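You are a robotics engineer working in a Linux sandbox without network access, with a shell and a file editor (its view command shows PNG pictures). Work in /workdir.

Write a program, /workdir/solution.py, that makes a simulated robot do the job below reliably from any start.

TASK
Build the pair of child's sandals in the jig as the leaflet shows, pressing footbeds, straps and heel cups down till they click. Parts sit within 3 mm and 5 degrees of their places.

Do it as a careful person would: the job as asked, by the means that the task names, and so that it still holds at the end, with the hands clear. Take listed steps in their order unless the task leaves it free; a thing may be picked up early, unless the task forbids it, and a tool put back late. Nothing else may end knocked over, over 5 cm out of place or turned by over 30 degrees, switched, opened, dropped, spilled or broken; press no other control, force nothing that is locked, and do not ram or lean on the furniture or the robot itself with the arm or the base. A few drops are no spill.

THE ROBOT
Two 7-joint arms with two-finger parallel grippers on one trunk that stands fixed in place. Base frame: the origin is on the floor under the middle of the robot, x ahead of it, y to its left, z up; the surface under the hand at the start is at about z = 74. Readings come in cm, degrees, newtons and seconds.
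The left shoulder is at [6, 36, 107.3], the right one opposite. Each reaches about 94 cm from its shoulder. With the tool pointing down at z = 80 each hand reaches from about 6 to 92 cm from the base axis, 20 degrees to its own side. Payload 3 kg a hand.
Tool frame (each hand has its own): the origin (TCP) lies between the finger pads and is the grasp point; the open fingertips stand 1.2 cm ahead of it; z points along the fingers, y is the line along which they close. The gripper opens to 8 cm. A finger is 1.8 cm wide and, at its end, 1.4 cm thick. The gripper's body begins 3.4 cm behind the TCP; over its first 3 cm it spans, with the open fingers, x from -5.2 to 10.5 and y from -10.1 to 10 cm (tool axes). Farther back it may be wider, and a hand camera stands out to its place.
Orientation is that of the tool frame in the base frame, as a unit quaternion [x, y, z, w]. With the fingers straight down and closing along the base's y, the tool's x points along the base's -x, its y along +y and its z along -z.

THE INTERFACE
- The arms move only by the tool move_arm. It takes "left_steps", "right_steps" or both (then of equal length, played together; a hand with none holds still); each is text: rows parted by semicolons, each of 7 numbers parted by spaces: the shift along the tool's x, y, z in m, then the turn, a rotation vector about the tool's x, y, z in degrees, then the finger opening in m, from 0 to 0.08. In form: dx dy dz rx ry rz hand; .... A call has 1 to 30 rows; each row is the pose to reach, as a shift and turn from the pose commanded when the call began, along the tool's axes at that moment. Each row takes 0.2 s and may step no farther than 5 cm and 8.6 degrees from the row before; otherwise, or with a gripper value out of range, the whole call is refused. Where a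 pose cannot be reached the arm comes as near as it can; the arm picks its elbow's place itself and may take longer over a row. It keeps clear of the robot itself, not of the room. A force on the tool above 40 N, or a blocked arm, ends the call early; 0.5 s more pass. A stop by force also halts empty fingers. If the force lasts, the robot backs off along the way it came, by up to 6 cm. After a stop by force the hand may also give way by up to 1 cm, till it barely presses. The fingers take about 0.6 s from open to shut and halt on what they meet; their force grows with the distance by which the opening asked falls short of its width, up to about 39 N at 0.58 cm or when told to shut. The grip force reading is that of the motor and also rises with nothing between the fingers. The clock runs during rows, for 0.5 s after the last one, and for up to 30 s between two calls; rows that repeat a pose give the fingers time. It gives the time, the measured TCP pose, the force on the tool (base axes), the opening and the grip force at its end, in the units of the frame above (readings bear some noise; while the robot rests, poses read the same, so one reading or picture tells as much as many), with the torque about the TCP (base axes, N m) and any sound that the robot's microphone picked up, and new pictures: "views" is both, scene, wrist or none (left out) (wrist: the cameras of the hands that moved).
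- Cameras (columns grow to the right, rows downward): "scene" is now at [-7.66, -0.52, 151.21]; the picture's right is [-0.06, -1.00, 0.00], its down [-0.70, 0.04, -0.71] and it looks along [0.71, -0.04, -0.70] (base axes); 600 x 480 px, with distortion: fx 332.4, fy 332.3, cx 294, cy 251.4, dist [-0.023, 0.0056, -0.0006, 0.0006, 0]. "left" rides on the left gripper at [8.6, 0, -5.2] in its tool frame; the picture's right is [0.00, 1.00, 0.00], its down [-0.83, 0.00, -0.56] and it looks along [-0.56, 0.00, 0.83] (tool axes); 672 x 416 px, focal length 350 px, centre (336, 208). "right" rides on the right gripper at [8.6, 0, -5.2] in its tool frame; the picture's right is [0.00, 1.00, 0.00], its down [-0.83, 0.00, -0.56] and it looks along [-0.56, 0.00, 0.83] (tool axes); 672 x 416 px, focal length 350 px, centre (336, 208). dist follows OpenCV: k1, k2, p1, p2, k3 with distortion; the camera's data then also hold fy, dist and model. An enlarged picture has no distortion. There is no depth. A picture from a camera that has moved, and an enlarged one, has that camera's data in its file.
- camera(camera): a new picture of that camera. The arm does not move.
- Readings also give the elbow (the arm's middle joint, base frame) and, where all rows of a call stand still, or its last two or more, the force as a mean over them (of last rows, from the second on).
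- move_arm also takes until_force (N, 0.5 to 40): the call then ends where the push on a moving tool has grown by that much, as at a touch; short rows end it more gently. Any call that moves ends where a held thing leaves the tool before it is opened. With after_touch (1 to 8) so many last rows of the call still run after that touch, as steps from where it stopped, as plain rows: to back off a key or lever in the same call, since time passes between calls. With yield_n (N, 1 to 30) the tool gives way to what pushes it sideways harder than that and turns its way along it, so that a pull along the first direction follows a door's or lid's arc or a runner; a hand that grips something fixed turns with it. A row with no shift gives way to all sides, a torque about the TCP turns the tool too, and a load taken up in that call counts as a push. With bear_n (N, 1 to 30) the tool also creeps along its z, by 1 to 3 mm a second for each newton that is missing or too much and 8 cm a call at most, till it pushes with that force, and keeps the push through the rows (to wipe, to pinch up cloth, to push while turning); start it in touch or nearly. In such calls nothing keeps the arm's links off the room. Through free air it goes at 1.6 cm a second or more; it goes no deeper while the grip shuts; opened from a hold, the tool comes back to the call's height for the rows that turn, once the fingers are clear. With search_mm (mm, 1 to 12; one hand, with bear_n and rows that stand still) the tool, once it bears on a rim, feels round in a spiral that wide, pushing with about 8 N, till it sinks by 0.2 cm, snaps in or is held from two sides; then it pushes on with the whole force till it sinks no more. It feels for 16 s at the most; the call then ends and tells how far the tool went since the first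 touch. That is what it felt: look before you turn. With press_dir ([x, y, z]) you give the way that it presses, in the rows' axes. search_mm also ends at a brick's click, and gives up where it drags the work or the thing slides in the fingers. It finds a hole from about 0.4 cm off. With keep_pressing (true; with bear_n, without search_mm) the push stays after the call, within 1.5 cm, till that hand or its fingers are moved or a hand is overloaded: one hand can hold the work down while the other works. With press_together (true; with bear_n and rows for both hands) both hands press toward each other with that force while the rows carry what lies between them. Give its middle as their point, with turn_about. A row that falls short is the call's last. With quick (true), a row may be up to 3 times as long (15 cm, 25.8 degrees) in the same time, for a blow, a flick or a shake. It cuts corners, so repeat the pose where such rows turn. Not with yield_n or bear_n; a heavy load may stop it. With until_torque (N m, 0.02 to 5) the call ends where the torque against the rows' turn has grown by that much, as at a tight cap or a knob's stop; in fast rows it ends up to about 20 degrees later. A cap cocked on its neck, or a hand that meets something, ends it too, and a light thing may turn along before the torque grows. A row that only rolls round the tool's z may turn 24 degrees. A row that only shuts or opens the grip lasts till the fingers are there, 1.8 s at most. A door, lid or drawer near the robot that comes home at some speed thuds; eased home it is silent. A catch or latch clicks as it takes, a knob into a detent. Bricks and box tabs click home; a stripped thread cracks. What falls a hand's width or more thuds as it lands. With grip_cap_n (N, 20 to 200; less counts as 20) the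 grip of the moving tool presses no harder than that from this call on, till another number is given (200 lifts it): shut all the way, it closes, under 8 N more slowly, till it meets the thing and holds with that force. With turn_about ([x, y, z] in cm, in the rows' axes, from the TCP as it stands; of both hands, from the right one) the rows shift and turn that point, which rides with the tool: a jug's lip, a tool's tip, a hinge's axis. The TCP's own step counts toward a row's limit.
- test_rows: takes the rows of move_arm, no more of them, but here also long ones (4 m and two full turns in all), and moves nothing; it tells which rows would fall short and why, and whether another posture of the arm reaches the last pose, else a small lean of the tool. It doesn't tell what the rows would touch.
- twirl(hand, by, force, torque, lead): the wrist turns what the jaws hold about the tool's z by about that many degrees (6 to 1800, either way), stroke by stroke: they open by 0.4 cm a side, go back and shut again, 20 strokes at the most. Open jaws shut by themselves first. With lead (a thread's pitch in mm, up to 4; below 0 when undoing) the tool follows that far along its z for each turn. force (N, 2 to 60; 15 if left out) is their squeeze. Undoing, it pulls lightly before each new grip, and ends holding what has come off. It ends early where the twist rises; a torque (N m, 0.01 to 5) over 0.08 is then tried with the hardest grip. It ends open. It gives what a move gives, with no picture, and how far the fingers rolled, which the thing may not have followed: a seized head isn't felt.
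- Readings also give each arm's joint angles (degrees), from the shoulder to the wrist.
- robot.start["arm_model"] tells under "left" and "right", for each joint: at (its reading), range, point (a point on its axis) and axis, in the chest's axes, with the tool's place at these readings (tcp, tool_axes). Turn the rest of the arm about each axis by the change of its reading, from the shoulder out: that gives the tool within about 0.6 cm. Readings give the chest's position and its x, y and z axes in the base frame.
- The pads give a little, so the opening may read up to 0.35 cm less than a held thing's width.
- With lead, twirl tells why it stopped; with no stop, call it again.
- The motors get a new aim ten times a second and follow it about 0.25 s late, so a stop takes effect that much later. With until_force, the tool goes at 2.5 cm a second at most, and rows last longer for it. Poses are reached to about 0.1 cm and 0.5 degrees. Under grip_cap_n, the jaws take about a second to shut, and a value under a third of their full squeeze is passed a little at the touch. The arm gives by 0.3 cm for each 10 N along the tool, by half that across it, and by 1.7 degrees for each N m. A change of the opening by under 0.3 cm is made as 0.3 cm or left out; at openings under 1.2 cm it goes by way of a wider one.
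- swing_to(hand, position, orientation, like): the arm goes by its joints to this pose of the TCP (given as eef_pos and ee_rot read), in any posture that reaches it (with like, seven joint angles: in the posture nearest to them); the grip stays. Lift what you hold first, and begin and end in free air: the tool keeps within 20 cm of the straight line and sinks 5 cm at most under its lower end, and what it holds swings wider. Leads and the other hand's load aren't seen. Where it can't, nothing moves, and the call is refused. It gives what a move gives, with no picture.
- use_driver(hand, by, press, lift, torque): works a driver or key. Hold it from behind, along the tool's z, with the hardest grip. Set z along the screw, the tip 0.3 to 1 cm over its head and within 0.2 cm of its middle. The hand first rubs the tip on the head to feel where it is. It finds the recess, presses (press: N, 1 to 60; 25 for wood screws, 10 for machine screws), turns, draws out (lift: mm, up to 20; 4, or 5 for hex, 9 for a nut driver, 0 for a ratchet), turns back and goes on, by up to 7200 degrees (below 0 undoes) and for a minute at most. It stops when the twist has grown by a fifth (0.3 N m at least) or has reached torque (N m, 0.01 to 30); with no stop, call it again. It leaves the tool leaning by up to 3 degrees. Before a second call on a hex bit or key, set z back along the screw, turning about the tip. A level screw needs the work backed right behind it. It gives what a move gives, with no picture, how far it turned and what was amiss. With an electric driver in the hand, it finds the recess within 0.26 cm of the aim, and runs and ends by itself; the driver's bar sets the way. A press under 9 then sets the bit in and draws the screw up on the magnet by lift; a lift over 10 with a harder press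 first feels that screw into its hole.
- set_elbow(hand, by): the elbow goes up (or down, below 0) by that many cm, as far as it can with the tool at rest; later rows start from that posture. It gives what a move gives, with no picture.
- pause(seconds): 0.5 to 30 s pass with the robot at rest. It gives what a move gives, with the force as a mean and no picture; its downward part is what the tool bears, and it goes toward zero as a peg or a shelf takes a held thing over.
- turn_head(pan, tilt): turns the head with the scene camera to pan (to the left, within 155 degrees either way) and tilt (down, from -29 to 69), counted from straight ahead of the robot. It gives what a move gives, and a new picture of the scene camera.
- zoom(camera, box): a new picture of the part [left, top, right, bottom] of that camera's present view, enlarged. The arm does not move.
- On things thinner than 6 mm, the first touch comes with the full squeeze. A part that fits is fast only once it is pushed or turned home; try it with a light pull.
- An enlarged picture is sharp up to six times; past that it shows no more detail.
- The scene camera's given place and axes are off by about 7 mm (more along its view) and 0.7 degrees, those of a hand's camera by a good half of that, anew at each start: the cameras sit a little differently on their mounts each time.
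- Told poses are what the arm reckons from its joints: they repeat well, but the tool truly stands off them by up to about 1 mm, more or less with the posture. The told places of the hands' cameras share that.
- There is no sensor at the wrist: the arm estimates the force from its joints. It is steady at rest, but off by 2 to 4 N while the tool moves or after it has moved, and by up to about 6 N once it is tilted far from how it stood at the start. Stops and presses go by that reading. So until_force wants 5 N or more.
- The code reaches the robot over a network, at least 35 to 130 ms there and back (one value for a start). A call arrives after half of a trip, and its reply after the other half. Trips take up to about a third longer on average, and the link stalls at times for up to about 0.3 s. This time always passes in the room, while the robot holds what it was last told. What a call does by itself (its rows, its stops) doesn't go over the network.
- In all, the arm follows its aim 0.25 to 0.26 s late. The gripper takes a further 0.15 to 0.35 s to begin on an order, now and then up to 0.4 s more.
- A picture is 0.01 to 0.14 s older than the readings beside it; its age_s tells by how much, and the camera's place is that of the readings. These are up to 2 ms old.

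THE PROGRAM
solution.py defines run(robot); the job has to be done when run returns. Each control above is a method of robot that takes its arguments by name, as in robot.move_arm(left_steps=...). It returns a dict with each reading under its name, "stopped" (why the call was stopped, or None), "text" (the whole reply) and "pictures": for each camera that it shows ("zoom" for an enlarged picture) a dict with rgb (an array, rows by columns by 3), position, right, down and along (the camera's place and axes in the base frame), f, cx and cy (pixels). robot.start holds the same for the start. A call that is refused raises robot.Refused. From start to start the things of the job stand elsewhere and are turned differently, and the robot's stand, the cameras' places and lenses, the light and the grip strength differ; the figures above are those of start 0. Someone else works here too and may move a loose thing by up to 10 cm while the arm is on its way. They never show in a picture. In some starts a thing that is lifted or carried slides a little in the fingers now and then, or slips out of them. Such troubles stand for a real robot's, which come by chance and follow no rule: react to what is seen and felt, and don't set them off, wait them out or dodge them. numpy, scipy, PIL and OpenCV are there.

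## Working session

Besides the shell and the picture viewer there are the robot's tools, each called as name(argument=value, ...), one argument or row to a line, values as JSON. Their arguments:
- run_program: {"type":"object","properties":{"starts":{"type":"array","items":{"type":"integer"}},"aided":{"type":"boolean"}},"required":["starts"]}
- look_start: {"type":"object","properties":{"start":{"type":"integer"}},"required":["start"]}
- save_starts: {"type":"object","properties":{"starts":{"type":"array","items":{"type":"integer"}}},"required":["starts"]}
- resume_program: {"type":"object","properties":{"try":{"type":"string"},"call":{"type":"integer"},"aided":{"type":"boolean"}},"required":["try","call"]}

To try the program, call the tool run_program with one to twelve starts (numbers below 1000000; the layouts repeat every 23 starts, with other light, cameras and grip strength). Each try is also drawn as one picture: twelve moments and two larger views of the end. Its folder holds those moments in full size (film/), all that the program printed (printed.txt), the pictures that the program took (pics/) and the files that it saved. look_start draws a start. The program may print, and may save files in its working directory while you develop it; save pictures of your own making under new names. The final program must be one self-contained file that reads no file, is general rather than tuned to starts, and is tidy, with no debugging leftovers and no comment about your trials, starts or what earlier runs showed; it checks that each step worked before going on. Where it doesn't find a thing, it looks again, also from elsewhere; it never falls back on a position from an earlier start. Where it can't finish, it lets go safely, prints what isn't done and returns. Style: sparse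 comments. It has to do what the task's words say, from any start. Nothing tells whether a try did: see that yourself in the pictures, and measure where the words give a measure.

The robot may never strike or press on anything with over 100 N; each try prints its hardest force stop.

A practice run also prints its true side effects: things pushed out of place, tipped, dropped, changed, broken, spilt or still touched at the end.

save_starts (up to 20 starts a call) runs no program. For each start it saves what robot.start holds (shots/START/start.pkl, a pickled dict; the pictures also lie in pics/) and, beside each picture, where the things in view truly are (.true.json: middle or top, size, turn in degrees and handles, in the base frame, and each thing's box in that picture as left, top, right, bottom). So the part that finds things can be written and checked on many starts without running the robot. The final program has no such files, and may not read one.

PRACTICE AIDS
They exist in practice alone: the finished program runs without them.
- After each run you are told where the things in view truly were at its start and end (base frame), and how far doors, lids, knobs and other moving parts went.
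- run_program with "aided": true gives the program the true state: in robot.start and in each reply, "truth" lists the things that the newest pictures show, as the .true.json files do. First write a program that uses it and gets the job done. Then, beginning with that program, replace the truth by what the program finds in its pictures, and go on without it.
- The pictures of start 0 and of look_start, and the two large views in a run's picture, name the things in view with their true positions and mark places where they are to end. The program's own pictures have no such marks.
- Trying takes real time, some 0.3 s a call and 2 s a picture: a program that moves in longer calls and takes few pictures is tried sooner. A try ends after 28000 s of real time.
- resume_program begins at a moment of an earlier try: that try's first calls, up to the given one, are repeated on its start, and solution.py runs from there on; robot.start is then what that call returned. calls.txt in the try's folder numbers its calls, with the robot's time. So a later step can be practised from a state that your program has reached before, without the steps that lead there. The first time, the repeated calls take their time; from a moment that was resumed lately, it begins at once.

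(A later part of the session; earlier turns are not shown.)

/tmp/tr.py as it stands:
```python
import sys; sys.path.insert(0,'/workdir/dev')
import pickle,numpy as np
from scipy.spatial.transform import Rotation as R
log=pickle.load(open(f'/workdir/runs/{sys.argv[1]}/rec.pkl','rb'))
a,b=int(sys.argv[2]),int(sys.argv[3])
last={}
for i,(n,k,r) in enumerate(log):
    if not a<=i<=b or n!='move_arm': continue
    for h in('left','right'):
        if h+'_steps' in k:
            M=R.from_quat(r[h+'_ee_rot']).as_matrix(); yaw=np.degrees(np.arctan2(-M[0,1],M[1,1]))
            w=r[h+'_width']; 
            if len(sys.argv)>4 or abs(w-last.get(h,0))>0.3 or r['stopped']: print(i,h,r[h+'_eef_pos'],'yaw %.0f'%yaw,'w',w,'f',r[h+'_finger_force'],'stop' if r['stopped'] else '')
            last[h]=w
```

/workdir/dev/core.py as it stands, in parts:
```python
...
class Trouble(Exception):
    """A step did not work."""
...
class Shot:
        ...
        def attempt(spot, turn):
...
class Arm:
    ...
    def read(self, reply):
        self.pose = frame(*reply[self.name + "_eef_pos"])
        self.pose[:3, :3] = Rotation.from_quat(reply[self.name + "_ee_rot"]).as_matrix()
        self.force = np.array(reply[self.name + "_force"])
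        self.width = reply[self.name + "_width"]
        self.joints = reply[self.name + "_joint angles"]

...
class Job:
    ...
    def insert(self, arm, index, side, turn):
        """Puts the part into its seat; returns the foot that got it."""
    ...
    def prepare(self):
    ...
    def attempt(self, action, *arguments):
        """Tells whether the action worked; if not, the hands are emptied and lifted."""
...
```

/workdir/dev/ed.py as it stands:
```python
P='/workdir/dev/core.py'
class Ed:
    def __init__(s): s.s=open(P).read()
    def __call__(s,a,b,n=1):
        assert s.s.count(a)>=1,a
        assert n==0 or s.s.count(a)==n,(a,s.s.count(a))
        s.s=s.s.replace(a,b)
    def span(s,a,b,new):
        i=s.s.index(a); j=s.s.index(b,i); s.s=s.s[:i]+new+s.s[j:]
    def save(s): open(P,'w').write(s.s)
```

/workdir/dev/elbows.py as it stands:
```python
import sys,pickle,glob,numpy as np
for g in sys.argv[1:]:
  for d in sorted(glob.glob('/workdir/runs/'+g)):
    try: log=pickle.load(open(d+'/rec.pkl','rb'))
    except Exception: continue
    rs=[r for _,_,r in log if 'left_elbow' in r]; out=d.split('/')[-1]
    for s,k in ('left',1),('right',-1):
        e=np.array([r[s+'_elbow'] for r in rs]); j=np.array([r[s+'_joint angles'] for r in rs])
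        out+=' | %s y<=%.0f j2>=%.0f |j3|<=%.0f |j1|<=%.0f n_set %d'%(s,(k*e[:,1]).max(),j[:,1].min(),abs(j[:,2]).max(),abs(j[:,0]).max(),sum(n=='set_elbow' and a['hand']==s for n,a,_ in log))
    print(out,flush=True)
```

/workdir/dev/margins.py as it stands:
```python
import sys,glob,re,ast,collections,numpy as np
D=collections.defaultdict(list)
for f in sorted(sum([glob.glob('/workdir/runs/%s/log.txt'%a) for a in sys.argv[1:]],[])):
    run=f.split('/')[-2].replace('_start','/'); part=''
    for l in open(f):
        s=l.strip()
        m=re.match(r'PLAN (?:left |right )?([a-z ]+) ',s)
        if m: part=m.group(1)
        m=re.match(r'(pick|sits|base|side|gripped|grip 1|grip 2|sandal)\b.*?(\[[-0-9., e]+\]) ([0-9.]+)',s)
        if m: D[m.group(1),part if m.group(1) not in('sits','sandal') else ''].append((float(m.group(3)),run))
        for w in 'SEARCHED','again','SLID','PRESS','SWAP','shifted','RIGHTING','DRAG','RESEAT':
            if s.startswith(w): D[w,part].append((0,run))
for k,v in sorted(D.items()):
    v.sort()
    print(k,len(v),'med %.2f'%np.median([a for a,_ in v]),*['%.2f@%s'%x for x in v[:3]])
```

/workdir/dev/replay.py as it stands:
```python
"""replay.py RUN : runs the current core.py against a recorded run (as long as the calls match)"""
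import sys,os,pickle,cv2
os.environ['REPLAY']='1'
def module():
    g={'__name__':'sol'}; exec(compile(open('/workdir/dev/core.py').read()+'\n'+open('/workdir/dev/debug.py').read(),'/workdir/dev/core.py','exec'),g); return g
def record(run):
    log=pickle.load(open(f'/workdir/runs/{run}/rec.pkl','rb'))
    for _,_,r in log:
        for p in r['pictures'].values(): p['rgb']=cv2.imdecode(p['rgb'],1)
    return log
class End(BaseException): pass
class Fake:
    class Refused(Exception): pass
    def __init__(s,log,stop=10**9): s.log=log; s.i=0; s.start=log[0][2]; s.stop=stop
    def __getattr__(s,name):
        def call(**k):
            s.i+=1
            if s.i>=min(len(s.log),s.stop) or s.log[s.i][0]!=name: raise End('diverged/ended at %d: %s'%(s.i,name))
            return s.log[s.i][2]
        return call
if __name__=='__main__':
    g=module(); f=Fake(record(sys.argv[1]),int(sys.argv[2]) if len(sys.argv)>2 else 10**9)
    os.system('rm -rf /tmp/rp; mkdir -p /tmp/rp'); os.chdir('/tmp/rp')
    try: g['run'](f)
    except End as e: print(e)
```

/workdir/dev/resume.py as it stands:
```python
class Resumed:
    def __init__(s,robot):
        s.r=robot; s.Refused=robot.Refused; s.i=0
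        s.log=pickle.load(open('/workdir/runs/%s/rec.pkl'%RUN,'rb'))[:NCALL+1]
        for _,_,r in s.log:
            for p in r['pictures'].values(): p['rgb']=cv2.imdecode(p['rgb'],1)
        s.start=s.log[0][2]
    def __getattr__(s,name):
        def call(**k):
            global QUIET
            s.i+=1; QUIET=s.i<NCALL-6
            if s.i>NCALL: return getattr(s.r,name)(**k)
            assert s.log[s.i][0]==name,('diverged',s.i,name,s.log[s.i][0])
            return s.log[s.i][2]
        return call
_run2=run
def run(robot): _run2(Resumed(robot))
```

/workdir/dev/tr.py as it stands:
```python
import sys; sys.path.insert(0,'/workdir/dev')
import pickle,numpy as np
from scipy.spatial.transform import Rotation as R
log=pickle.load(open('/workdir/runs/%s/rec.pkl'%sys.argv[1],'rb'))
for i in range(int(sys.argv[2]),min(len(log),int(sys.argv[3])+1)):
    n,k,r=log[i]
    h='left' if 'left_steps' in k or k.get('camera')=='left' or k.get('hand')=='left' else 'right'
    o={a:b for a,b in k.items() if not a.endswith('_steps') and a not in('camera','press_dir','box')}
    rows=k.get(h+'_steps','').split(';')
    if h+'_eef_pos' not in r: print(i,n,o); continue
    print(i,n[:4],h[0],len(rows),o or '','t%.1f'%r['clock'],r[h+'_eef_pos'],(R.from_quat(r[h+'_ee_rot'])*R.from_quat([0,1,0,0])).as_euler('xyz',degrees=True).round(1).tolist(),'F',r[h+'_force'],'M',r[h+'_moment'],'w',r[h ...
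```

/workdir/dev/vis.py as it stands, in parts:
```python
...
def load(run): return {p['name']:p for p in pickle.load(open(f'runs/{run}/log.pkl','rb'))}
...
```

```bash
cd /workdir; grep -n -B9 -A7 "TROUBLE" runs/048_start524/log.txt | cut -c1-190; echo; grep -n -B3 -A5 "TROUBLE" runs/048_start528/log.txt runs/048_start610/log.txt runs/048_start66/log.txt -h| cut -c1-170
```

```text
23-  grip 1 [-0.0, 0.04, 0.01, -0.17, -0.09, -0.42] 0.91 20.7 4.17 0.01 52
24-  base jig [-0.06, 0.02, 0.02, -0.05, -0.01, -0.12] 0.88
25-  grip 1 [0.01, -0.03, 0.01, -0.12, 0.04, -0.01] 0.92 20.8 4.17 0.01 55
26-     [58] stopped in row 12 (left hand): force
27-  in [0.02, -0.03, 0.01, 0.16, -0.2, 0.24] [0.9, 2.2, 0.6]
28-  base jig [0.07, -0.02, 0.03, 0.05, 0.04, 0.09] 0.95
29-sits left outsole 1 [-0.1, -0.01, 0.06, -0.06, 0.06, -0.5] 0.98
30-PLAN right outsole -1 0.82 True right [-1.5, 1.42, 0.0, -0.0] 7.23 61
31-pick right outsole right [71.85, 2.73, 74.0, 0.0, -0.01, -21.85] 0.03
32:TROUBLE the right outsole does not lie as it seemed to 66
33-EXAMINED right outsole [70.81, 9.84, 74.51] 3 right outsole [71.1, 9.62, 74.05, 0.28, -0.14, -25.3] 1.0 80
34-sits left outsole 1 [-0.11, -0.05, 0.03, 0.56, 0.19, -0.44] 1.0
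35-AUDIT [] [(0, -1), (1, 1)]
36-PLAN right outsole -1 3.43 True right [-1.55, 1.56, -10.0, -0.0] 7.23 89
37-pick right outsole right [71.1, 9.54, 74.01, 0.01, 0.03, -25.26] 1.0
38-  gripped [0.41, 0.03, 0.07, 0.15, -0.06, -0.89] 1.0 4.21 -0.01
39-  grip 1 [-0.0, 0.01, -0.02, -0.06, -0.12, -0.31] 0.99 19.7 4.13 0.01 101
--
133-     [269] heard: snap | stopped in row 17 (left hand): force
134-  pressed 27 [0.05, -0.04, 0.04] [1.5, -1.5, 3.3]
135-  centred [-0.03, 0.06, 0.07, 0.03, -0.1, 0.24] [1.0, -0.5, 4.0]
136-  base left footbed [0.01, 0.05, 0.02, 0.0, 0.02, 0.17] 1.0
137-sits toe strap 1 [-0.01, -0.01, 0.08, -0.36, 0.54, 0.07] 0.8
138-PLAN instep strap 1 0.91 True right [0.0, 2.25, 0.0, 180.0] 6.13 273
139-pick instep strap right [77.48, -28.92, 74.01, -0.08, 0.12, 136.4] 0.94
140-  gripped [-0.02, 0.02, -0.02, 0.04, 0.4, -0.06] 0.99 2.26 -0.0
141-     [284] stopped in row 11 (right hand): the force on the tool passed its limit at 40 N (the readings are from after the stop); the commanded pose is now the measured one
142:TROUBLE stopped in row 11 (right hand): the force on the tool passed its limit at 40 N (the readings are from after the stop) 284
143-EXAMINED instep strap [63.41, -14.9, 75.51] 3 instep strap [63.84, -12.21, 75.52, 58.37, 78.27, -39.12] 0.98 306
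144-sandal 1 [-0.11, 0.01, 0.01, -0.13, 0.18, -0.23] 0.93 0.93 314
145-sandal -1 [-0.06, 0.11, 0.01, 0.05, 0.2, -0.5] 0.92 0.92 314
146-sits right footbed -1 [-0.02, 0.09, -0.01, 0.18, 0.05, -0.14] 0.82
147-sits left footbed 1 [-0.05, 0.07, 0.01, -0.33, -0.11, 0.27] 0.87
148-sits toe strap -1 [0.01, -0.01, -0.0, -0.07, -0.3, -0.01] 0.89
149-sits toe strap 1 [0.0, -0.02, 0.09, -0.15, -0.07, 0.14] 0.87

28-sits left outsole 1 [-0.01, -0.05, 0.02, -0.11, 0.08, -0.28] 0.97
29-PLAN right outsole -1 16.16 True left [1.37, 1.69, -25.0, -0.0] 6.99 63
30-pick right outsole left [67.12, 17.98, 74.07, -0.02, 0.04, 27.3] 1.0
31:TROUBLE the fingers did not get the right outsole 72
32-EXAMINED right outsole [76.13, 22.66, 74.51] 3 right outsole [76.65, 22.94, 74.02, -0.3, -0.11, 28.31] 1.0 84
33-sits left outsole 1 [0.05, -0.07, 0.02, 0.82, 0.1, -0.16] 0.98
34-AUDIT [] [(0, -1), (1, 1)]
35-PLAN right outsole -1 1.5 True left [-1.53, 1.49, -5.0, -0.0] 7.23 93
36-pick right outsole left [76.68, 22.94, 74.04, 0.02, 0.01, 28.23] 0.96
--
50-sits heel pad 1 [-0.01, 0.04, 0.02, -0.27, -0.13, 0.27] 0.81
51-PLAN heel pad -1 0.79 True left [0.03, 1.89, 5.0, -0.0] 3.4 110
52-pick heel pad left [83.69, 38.76, 74.04, 0.0, 0.0, -0.6] 0.0
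53:TROUBLE the heel pad does not lie as it seemed to 114
54-EXAMINED heel pad [83.69, 38.76, 74.84] 0 127
55-EXAMINED heel pad [76.85, 43.1, 74.54] 3 heel pad [76.85, 43.11, 74.02, 0.35, -1.68, -2.31] 1.0 137
56-sits right outsole -1 [-0.06, 0.02, 0.04, -0.91, -0.05, 1.03] 0.99
57-sits left outsole 1 [-0.01, -0.07, 0.04, 1.1, 0.1, -0.25] 1.0
58-sits heel pad 1 [0.01, -0.0, -0.02, 0.05, -0.0, -1.17] 0.81
--
37-sits right outsole -1 [-0.06, 0.03, 0.09, -0.03, -0.1, 0.05] 1.0
38-PLAN heel pad 1 0.06 True left [0.0, 1.82, 0.0, 180.0] 3.4 86
39-pick heel pad left [62.52, 37.05, 74.01, 0.0, 0.0, 0.16] 0.0
40:TROUBLE the heel pad does not lie as it seemed to 91
41-EXAMINED heel pad [62.52, 37.05, 74.81] 0 103
42-EXAMINED heel pad [67.4, 45.21, 74.51] 3 heel pad [67.41, 45.17, 74.01, 5.25, 2.29, -158.69] 1.0 113
43-SWING right [-50.2, 10.6, 47.7, 127.1, -10.5, 46.2, -155.8] [60.04, -38.95, 95.93, -179.77, 0.04, -19.92] 115
44-  swung [-11.6, 7.2, 8.5, 127.3, -1.5, 45.7, -162.1] [60.02, -38.99, 95.92, 179.98, 0.11, -20.04]
45-sits right outsole -1 [-0.05, 0.03, 0.07, -0.91, 0.03, 0.09] 0.99
```

```bash
cd /workdir && python3 dev/tr.py 048_start524 278 290 | cut -c1-220; python3 - <<'E'
import pickle
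log=pickle.load(open('/workdir/runs/048_start524/rec.pkl','rb'))
print(log[284][1]['right_steps'].replace('; ','\n')); print(log[284][2]['text'][-900:])
E
```

```text
278 zoom {}
279 move r 2  t483.4 [77.46, -28.91, 80.43] [0.0, 0.0, 136.3] F [-1.0, -0.4, 0.0] M [0.0, 0.08, 0.0] w 6.08 0.0  
280 move r 12 {'until_force': 7} t486.4 [77.48, -28.88, 76.3] [-0.1, -0.0, 136.3] F [-0.7, 0.4, 1.4] M [-0.12, -0.02, 0.13] w 6.08 0.1  
281 move r 3 {'grip_cap_n': 20} t489.4 [77.41, -28.85, 76.31] [-0.0, 0.1, 136.3] F [-0.7, 0.3, 0.2] M [-0.13, -0.07, 0.1] w 2.26 17.8  
282 zoom {}
283 move r 4  t491.5 [77.44, -28.87, 78.78] [0.0, -0.1, 136.2] F [0.2, -1.3, -0.7] M [0.13, 0.08, -0.04] w 1.79 17.4  
284 move r 18  t494.1 [75.85, -19.76, 85.12] [0.1, 0.1, 154.0] F [-0.8, -0.3, 0.8] M [-0.07, 0.02, 0.12] w 0.82 0.1  stopped in row 11 (right hand): the force on the tool passed
285 move r 3  t495.3 [75.84, -19.71, 86.61] [0.2, -0.1, 154.1] F [0.2, 0.3, -1.2] M [-0.1, 0.0, 0.04] w 0.0 30.2  
286 move l 3 {'grip_cap_n': 20} t499.2 [60.12, 38.98, 96.13] [0.2, -0.2, -0.2] F [1.7, -0.2, -1.3] M [-0.11, 0.22, -0.11] w 0.0 30.2  
287 move l 3 {'grip_cap_n': 20} t501.0 [60.12, 38.98, 96.13] [0.2, -0.2, -0.2] F [1.9, -0.1, -1.3] M [-0.11, 0.24, -0.12] w 7.96 0.1  
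288 move r 3 {'grip_cap_n': 20} t502.1 [75.85, -19.71, 86.61] [0.2, -0.1, 154.1] F [0.2, 0.3, -1.2] M [-0.1, 0.0, 0.04] w 0.0 30.4  
289 move r 3 {'grip_cap_n': 20} t503.9 [75.85, -19.71, 86.6] [0.2, -0.1, 154.1] F [0.1, 0.4, -1.2] M [-0.11, -0.01, 0.04] w 8.0 0.0  
290 move r 10  t506.4 [59.96, -39.0, 95.99] [-0.2, 0.2, 160.1] F [-0.8, -0.7, -0.5] M [-0.1, 0.06, -0.04] w 8.0 0.1  
-0.00000 0.00000 -0.01358 0.00000 0.00000 0.00000 0.00000
-0.00001 0.00000 -0.03879 0.00000 0.00000 0.00000 0.00000
-0.00001 0.00001 -0.05237 0.00000 0.00000 0.00000 0.00000
-0.00323 -0.00231 -0.05237 -0.00325 -0.00427 -0.71981 0.00000
-0.01213 -0.00872 -0.05237 -0.01197 -0.01630 -2.70988 0.00000
-0.02557 -0.01841 -0.05236 -0.02434 -0.03505 -5.71616 0.00000
-0.04241 -0.03055 -0.05236 -0.03848 -0.05950 -9.48459 0.00000
-0.06153 -0.04432 -0.05236 -0.05264 -0.08846 -13.76112 0.00000
-0.08178 -0.05892 -0.05235 -0.06539 -0.12048 -18.29170 0.00000
-0.10204 -0.07351 -0.05235 -0.07576 -0.15380 -22.82228 0.00000
-0.12115 -0.08729 -0.05235 -0.08330 -0.18635 -27.09880 0.00000
-0.13800 -0.09943 -0.05234 -0.08810 -0.21587 -30.86722 0.00000
-0.15144 -0.10911 -0.05234 -0.09066 -0.23994 -33.87348 0.00000
-0.16034 -0.11552 -0.05234 -0.09172 -0.25612 -35.86354 0.00000
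-0.16355 -0.11784 -0.05234 -0.09198 -0.26202 -36.58335 0.00000
-0.16355 -0.11784 -0.03877 -0.09198 -0.26202 -36.58335 0.00000
-0.16355 -0.11785 -0.02520 -0.09198 -0.26202 -36.58335 0.00000
-0.16355 -0.11785 -0.02520 -0.09198 -0.26202 -36.58335 0.00000
_force: [2.8, 0.0, -1.7]
left_moment: [-0.1, 0.33, -0.07]
left_width: 6.86
left_finger_force: 0.0
left_joint angles: [16.4, 7.5, -19.7, 127.2, 3.2, 45.6, -5.6]
left_elbow: [18.09, 35.29, 137.6]
right_eef_pos: [75.85, -19.76, 85.12]
right_ee_rot: [0.974, -0.225, 0.001, 0.001]
right_force: [-0.8, -0.3, 0.8]
right_moment: [-0.07, 0.02, 0.12]
right_width: 0.82
right_finger_force: 0.1
right_joint angles: [-8.2, 48.9, 27.5, 83.8, -25.7, 53.7, -127.3]
right_elbow: [34.9, -36.3, 122.59]
right joints allow a turn about the tool's z of: [280.0, -90.0]
chest position: [-0.04, -0.01, 107.29]
chest axes: [[1.0, 0.0002, 0.0004], [-0.0002, 1.0, 0.0002], [-0.0004, -0.0002, 1.0]]
head pan, tilt: [-16.1, 36.0]
stops so far: 1, the hardest at 40 N
stopped in row 11 (right hand): the force on the tool passed its limit at 40 N (the readings are from after the stop); the commanded pose is now the measured one
```

```bash
cd /workdir && python3 dev/margins.py '041_*' '048_*' | cut -c1-110; grep -h -B4 -A3 "TROUBLE" runs/041_start63/log.txt | cut -c1-160; python3 dev/elbows.py '04[18]_*' | tail -20 | cut -c1-170
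```

```text
('PRESS', 'footbed') 4 med 0.00 0.00@041/60 0.00@041/62 0.00@041/64
('PRESS', 'instep strap') 1 med 0.00 0.00@048/528
('RIGHTING', 'instep strap') 2 med 0.00 0.00@048/524 0.00@048/524
('SEARCHED', 'heel cup') 2 med 0.00 0.00@041/63 0.00@041/68
('SEARCHED', 'toe strap') 2 med 0.00 0.00@041/59 0.00@041/67
('SLID', 'footbed') 1 med 0.00 0.00@041/67
('SLID', 'instep strap') 3 med 0.00 0.00@041/61 0.00@041/67 0.00@048/528
('SWAP', 'instep strap') 1 med 0.00 0.00@041/63
('again', 'heel cup') 5 med 0.00 0.00@041/61 0.00@041/63 0.00@041/65
('again', 'heel pad') 1 med 0.00 0.00@041/59
('again', 'toe strap') 2 med 0.00 0.00@041/59 0.00@041/67
('base', 'footbed') 30 med 0.98 0.94@041/59 0.95@041/61 0.95@041/62
('base', 'heel cup') 90 med 0.90 0.79@041/64 0.81@041/64 0.81@041/64
('base', 'heel pad') 90 med 0.98 0.54@041/59 0.54@041/59 0.83@041/62
('base', 'instep strap') 94 med 0.99 0.91@048/528 0.96@041/61 0.96@041/63
('base', 'outsole') 60 med 0.96 0.00@048/66 0.84@048/506 0.85@048/506
('base', 'toe strap') 90 med 0.99 0.86@041/68 0.86@048/528 0.90@048/528
('grip 1', 'footbed') 60 med 0.93 0.19@048/66 0.31@041/60 0.31@041/67
('grip 1', 'heel cup') 60 med 0.99 0.72@041/63 0.80@048/610 0.82@048/610
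('grip 1', 'heel pad') 60 med 0.98 0.90@041/65 0.90@041/68 0.91@041/63
('grip 1', 'instep strap') 68 med 0.93 0.19@041/63 0.30@048/524 0.43@041/67
('grip 1', 'outsole') 60 med 0.88 0.37@041/63 0.38@041/63 0.45@041/68
('grip 1', 'toe strap') 65 med 0.96 0.40@048/528 0.42@048/506 0.50@041/63
('grip 2', 'footbed') 1 med 0.29 0.29@041/67
('grip 2', 'instep strap') 64 med 0.98 0.52@041/61 0.55@041/63 0.58@041/67
('grip 2', 'outsole') 4 med 0.80 0.72@041/63 0.73@048/610 0.87@041/68
('grip 2', 'toe strap') 60 med 0.95 0.80@041/60 0.81@041/60 0.87@048/506
('gripped', 'footbed') 30 med 0.95 0.92@041/64 0.93@041/59 0.93@041/61
('gripped', 'heel cup') 30 med 0.99 0.94@048/610 0.95@041/65 0.96@041/62
('gripped', 'heel pad') 30 med 1.00 0.85@041/65 0.87@041/61 0.91@048/66
('gripped', 'instep strap') 35 med 0.99 0.87@048/524 0.93@048/506 0.95@048/524
('gripped', 'outsole') 30 med 0.93 0.90@041/65 0.90@048/524 0.90@048/610
('gripped', 'toe strap') 35 med 0.99 0.84@041/65 0.91@041/60 0.94@041/64
('pick', 'footbed') 30 med 0.96 0.94@041/64 0.95@041/59 0.95@041/60
('pick', 'heel cup') 30 med 0.99 0.92@041/65 0.98@041/62 0.98@041/64
('pick', 'heel pad') 33 med 0.99 0.00@041/59 0.00@048/610 0.00@048/66
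('pick', 'instep strap') 35 med 0.94 0.90@041/60 0.91@041/60 0.91@041/61
('pick', 'outsole') 33 med 0.95 0.03@048/524 0.06@041/62 0.87@041/60
('pick', 'toe strap') 35 med 0.93 0.89@041/61 0.89@041/62 0.89@041/68
('sandal', '') 36 med 0.87 0.76@041/65 0.77@041/61 0.78@048/528
('shifted', 'footbed') 5 med 0.00 0.00@041/60 0.00@041/61 0.00@041/67
('shifted', 'outsole') 2 med 0.00 0.00@041/63 0.00@041/63
('side', 'footbed') 1 med 0.97 0.97@041/67
('side', 'instep strap') 64 med 0.92 0.77@041/64 0.77@041/67 0.79@041/64
('side', 'outsole') 4 med 0.94 0.86@041/63 0.92@041/63 0.95@041/68
('side', 'toe strap') 60 med 0.93 0.76@041/60 0.76@041/60 0.80@041/59
('sits', '') 321 med 0.90 0.51@041/65 0.51@041/67 0.53@048/528
  base left footbed [-0.02, 0.02, -0.03, 0.0, -0.04, 0.01] 0.98
  sidelong [np.float64(0.25), np.float64(0.02)] 36
  side [-0.04, -0.01, 0.04, 0.02, 0.03, 0.05] 0.86
  grip 2 [0.03, 0.01, -0.02, 0.06, -0.19, -0.38] 0.55 13.58 4.71 0.01 317
TROUBLE the instep strap is not in the fingers as it should be 317
  grip 1 [0.01, 0.03, 0.01, -0.04, -0.05, -0.63] 0.19 2.36 4.18 0.02 323
     [324] stopped in row 15 (right hand): force
sandal 1 [-0.08, 0.03, -0.05, -0.14, 0.0, 0.13] 0.95 0.95 338
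041_start59 | left y<=38 j2>=4 |j3|<=32 |j1|<=46 n_set 1 | right y<=40 j2>=1 |j3|<=41 |j1|<=44 n_set 2
041_start60 | left y<=38 j2>=-5 |j3|<=32 |j1|<=43 n_set 1 | right y<=43 j2>=3 |j3|<=42 |j1|<=41 n_set 5
041_start61 | left y<=40 j2>=-3 |j3|<=30 |j1|<=42 n_set 3 | right y<=40 j2>=2 |j3|<=42 |j1|<=45 n_set 1
041_start62 | left y<=39 j2>=4 |j3|<=35 |j1|<=40 n_set 1 | right y<=40 j2>=2 |j3|<=42 |j1|<=55 n_set 3
041_start63 | left y<=40 j2>=-15 |j3|<=31 |j1|<=39 n_set 0 | right y<=48 j2>=3 |j3|<=68 |j1|<=46 n_set 5
041_start64 | left y<=37 j2>=4 |j3|<=31 |j1|<=42 n_set 1 | right y<=44 j2>=-5 |j3|<=65 |j1|<=67 n_set 8
041_start65 | left y<=44 j2>=-6 |j3|<=40 |j1|<=59 n_set 3 | right y<=40 j2>=-5 |j3|<=42 |j1|<=45 n_set 5
041_start66 | left y<=42 j2>=-19 |j3|<=61 |j1|<=81 n_set 29 | right y<=47 j2>=-20 |j3|<=74 |j1|<=55 n_set 22
041_start67 | left y<=39 j2>=-8 |j3|<=34 |j1|<=36 n_set 1 | right y<=44 j2>=3 |j3|<=64 |j1|<=66 n_set 4
041_start68 | left y<=38 j2>=-17 |j3|<=35 |j1|<=40 n_set 2 | right y<=40 j2>=2 |j3|<=40 |j1|<=44 n_set 2
048_start506 | left y<=39 j2>=4 |j3|<=39 |j1|<=38 n_set 4 | right y<=40 j2>=2 |j3|<=42 |j1|<=46 n_set 1
048_start524 | left y<=37 j2>=-0 |j3|<=30 |j1|<=44 n_set 0 | right y<=42 j2>=-8 |j3|<=66 |j1|<=109 n_set 12
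048_start528 | left y<=39 j2>=-14 |j3|<=42 |j1|<=38 n_set 4 | right y<=49 j2>=-22 |j3|<=74 |j1|<=75 n_set 4
048_start598 | left y<=39 j2>=-12 |j3|<=40 |j1|<=38 n_set 4 | right y<=42 j2>=3 |j3|<=54 |j1|<=49 n_set 6
048_start610 | left y<=46 j2>=-23 |j3|<=32 |j1|<=43 n_set 0 | right y<=39 j2>=-0 |j3|<=42 |j1|<=42 n_set 4
048_start66 | left y<=41 j2>=-19 |j3|<=48 |j1|<=41 n_set 2 | right y<=47 j2>=-9 |j3|<=71 |j1|<=72 n_set 6
```

```bash
cd /workdir && grep -B4 -A5 "base jig.* 0.0$" runs/048_start66/log.txt | cut -c1-150; echo; grep -B6 -A10 "grip 2.* 0.29" runs/041_start67/log.txt | cut -c1-150; echo; grep -B3 -A6 "grip 1.* 0.19 " runs/048_start66/log.txt | cut -c1-150; grep -h "sits.* 0.5[0-9]*$" runs/04[18]_*/log.txt | cut -c1-120
```

```text
PLAN right outsole -1 1.09 True right [-1.53, 1.49, -5.0, -0.0] 7.23 62
pick right outsole right [64.07, 12.9, 74.09, -0.02, -0.06, -11.99] 1.0
  gripped [-0.01, 0.0, -0.01, 0.01, -0.29, -0.09] 1.0 4.41 -0.01
  grip 1 [0.04, 0.02, -0.01, 0.0, 0.19, -0.14] 0.96 15.1 4.36 -0.0 77
  base jig [-0.0, 0.0, 0.0, 0.0, 0.0, 0.0] 0.0
  grip 1 [-0.01, 0.05, -0.01, 0.01, -0.3, -0.07] 1.0 15.9 4.36 0.0 80
     [83] stopped in row 12 (right hand): force
  in [-0.03, -0.08, 0.04, -0.0, -0.03, 0.13] [1.0, -0.4, 1.0]
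  base jig [0.03, -0.05, 0.04, 0.05, 0.02, -0.07] 0.98
sits right outsole -1 [-0.06, 0.03, 0.09, -0.03, -0.1, 0.05] 1.0

  grip 1 [0.04, -0.04, 0.02, 0.0, -0.61, -0.03] 0.31 8.68 4.62 -0.03 145
  shifted [-0.37, 0.02, -0.11, 0.06, 1.79, 1.01] 0.55
  base left outsole [-0.01, -0.05, -0.03, -0.02, -0.01, -0.0] 0.98
  pad share 0.89
  sidelong [np.float64(0.5989583333333334), np.float64(0.441875), np.float64(0.04)] 36
  side [-0.03, 0.17, 0.08, 0.03, -0.03, 0.03] 0.97
  grip 2 [0.26, -0.07, -0.1, -0.44, -0.83, -0.33] 0.29 19.23 4.62 -0.04 148
SLID left footbed [-0.55, 0.03, -0.0, 0.06, 4.32, 0.83] 0.29 0.92 148
  grip 1 [0.01, -0.01, -0.02, -0.0, 0.09, 0.05] 0.97 28.93 5.4 0.01 151
     [155] stopped in row 14 (right hand): force
  in [-0.02, -0.01, 0.06, 0.2, 0.13, -0.06] [1.6, 1.6, 0.6]
     [157] stopped in row 11 (right hand): force
  pressed 18 [0.04, 0.06, 0.07] [1.1, -0.5, 1.7]
     [158] stopped in row 15 (right hand): force
  pressed 27 [0.02, 0.07, -0.26] [0.4, -0.4, 2.7]
sits left footbed 1 [0.09, 0.03, 0.07, -0.14, -0.03, 0.46] 0.92
     [165] stopped in row 13 (right hand): force

PLAN left footbed 1 1.77 True right [-2.5, 1.45, 0.0, 180.0] 7.05 168
pick left footbed right [66.8, -19.06, 74.05, 0.06, 0.04, 8.07] 0.98
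  gripped [-0.03, 0.05, -0.05, -0.01, 0.07, 0.12] 0.96 5.06 -0.03
  grip 1 [-0.02, 0.01, -0.03, 0.0, -0.19, -0.38] 0.19 6.15 4.99 0.02 181
  shifted [-0.28, -0.0, -0.01, 0.03, 2.42, 0.1] 0.88
  base left outsole [0.05, -0.01, 0.05, 0.03, -0.0, -0.01] 0.96
  pad share 0.92
  grip 1 [0.01, -0.02, -0.0, 0.02, -0.17, -0.04] 0.95 30.73 5.72 0.01 184
     [187] stopped in row 13 (right hand): force
  in [0.05, 0.03, 0.21, -0.2, -0.19, 0.1] [-0.3, -0.6, 0.8]
sits heel cup -1 [-0.15, -0.08, -0.1, -0.32, 0.78, 1.03] 0.56
sits right footbed -1 [-0.04, -0.13, -0.1, 0.16, 0.54, 0.56] 0.59
sits right footbed -1 [-0.03, -0.1, -0.14, 0.01, 0.66, -0.91] 0.51
sits right footbed -1 [0.14, -0.07, -0.15, 0.23, 0.54, -1.32] 0.51
sits right footbed -1 [0.01, 0.01, -0.1, -0.09, 0.42, 0.13] 0.58
sits heel cup -1 [-0.04, 0.02, 0.04, -0.02, 0.94, 2.1] 0.58
sits heel cup -1 [-0.02, -0.0, -0.01, -0.26, 0.48, 2.3] 0.53
sits heel cup -1 [-0.06, 0.0, 0.01, 0.2, 1.0, 2.44] 0.58
```

```bash
cd /workdir && grep -n -A14 "def attempt(self" dev/core.py && cat > /tmp/p.py <<'E'
import sys; sys.path.insert(0,'/workdir/dev')
from ed import Ed
e=Ed()
e('''        self.prepare()
        tries''','''        if not any(self.attempt(self.prepare) for _ in range(3)):
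            raise Trouble("the table could not be surveyed")
        tries''')
e('except self.troubles as trouble:','except (*self.troubles, ValueError, cv2.error) as trouble:')
e.save()
E
python3 /tmp/p.py && OVER=0 python3 dev/replay.py 048_start598 | tail -2 && cp dev/core.py dev/core_v10.py && python3 dev/build.py final && awk 'length>120' solution.py | wc -l && grep -n "dbg\|DBG\|open(\|pickle\|truth" solution.py; python3 - <<'E'
import re
s=open('/workdir/solution.py').read()
print([s[:m.start()].count('\n')+1 for m in re.finditer(r'\n\n\n[ \n]',s)], [i for i,l in enumerate(s.split('\n')) if l!=l.rstrip()])
E
grep -n "#" solution.py | grep -v "# ----"; md5sum solution.py
```

```text
1807:    def attempt(self, action, *arguments):
1808-        """Tells whether the action worked; if not, the hands are emptied and lifted."""
1809-        try:
1810-            action(*arguments)
1811-        except self.troubles as trouble:
1812-            dbg("TROUBLE", trouble, _n[0])  #DBG
1813-            print("Setback:", trouble)
1814-            self.recover()
1815-            return False
1816-        return True
1817-
1818-    def build(self):
1819-        self.prepare()
1820-        tries = Counter()
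1821-        while self.undone():
AUDIT [] []
cpu 20 calls 379
unused {'grips', 'footbed_shape', 'outsole_shape', 'pinches'} set()
0
[] []
88:# A shape is a union of convex pieces, x toward the toe, z up from its foot.
223:# One step of the leaflet: its part for each foot, the step whose part takes it, its seat on that
224:# part, how deep it goes in, where and with what opening it is pressed if it clicks, how high
225:# above its foot the fingertips hold it and where along it they may do so.
359:# Log red/green and log blue/green of each material, counted from neutral grey.
362:# The mix of red, green and blue in which a sole's top stands out most.
510:        # Gloss hides the colour, so very near its expected place any edge counts.
862:# The hand, its place and its yaw for each look over the table.
1222:        # Pinched by its wall, it can at least be laid square in free room.
1419:        # A footbed would hide its outsole, so it waits beside it for the first look.
1433:        # A strap shows little but its edge to the hand that holds it.
1453:            # Its tabs are too close together for these slots, so its mate gets this foot.
1483:                # Pressing drags the sandal against the jig's pins.
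a0ddcdf546882cc1572a44bab9b3e907  solution.py
```

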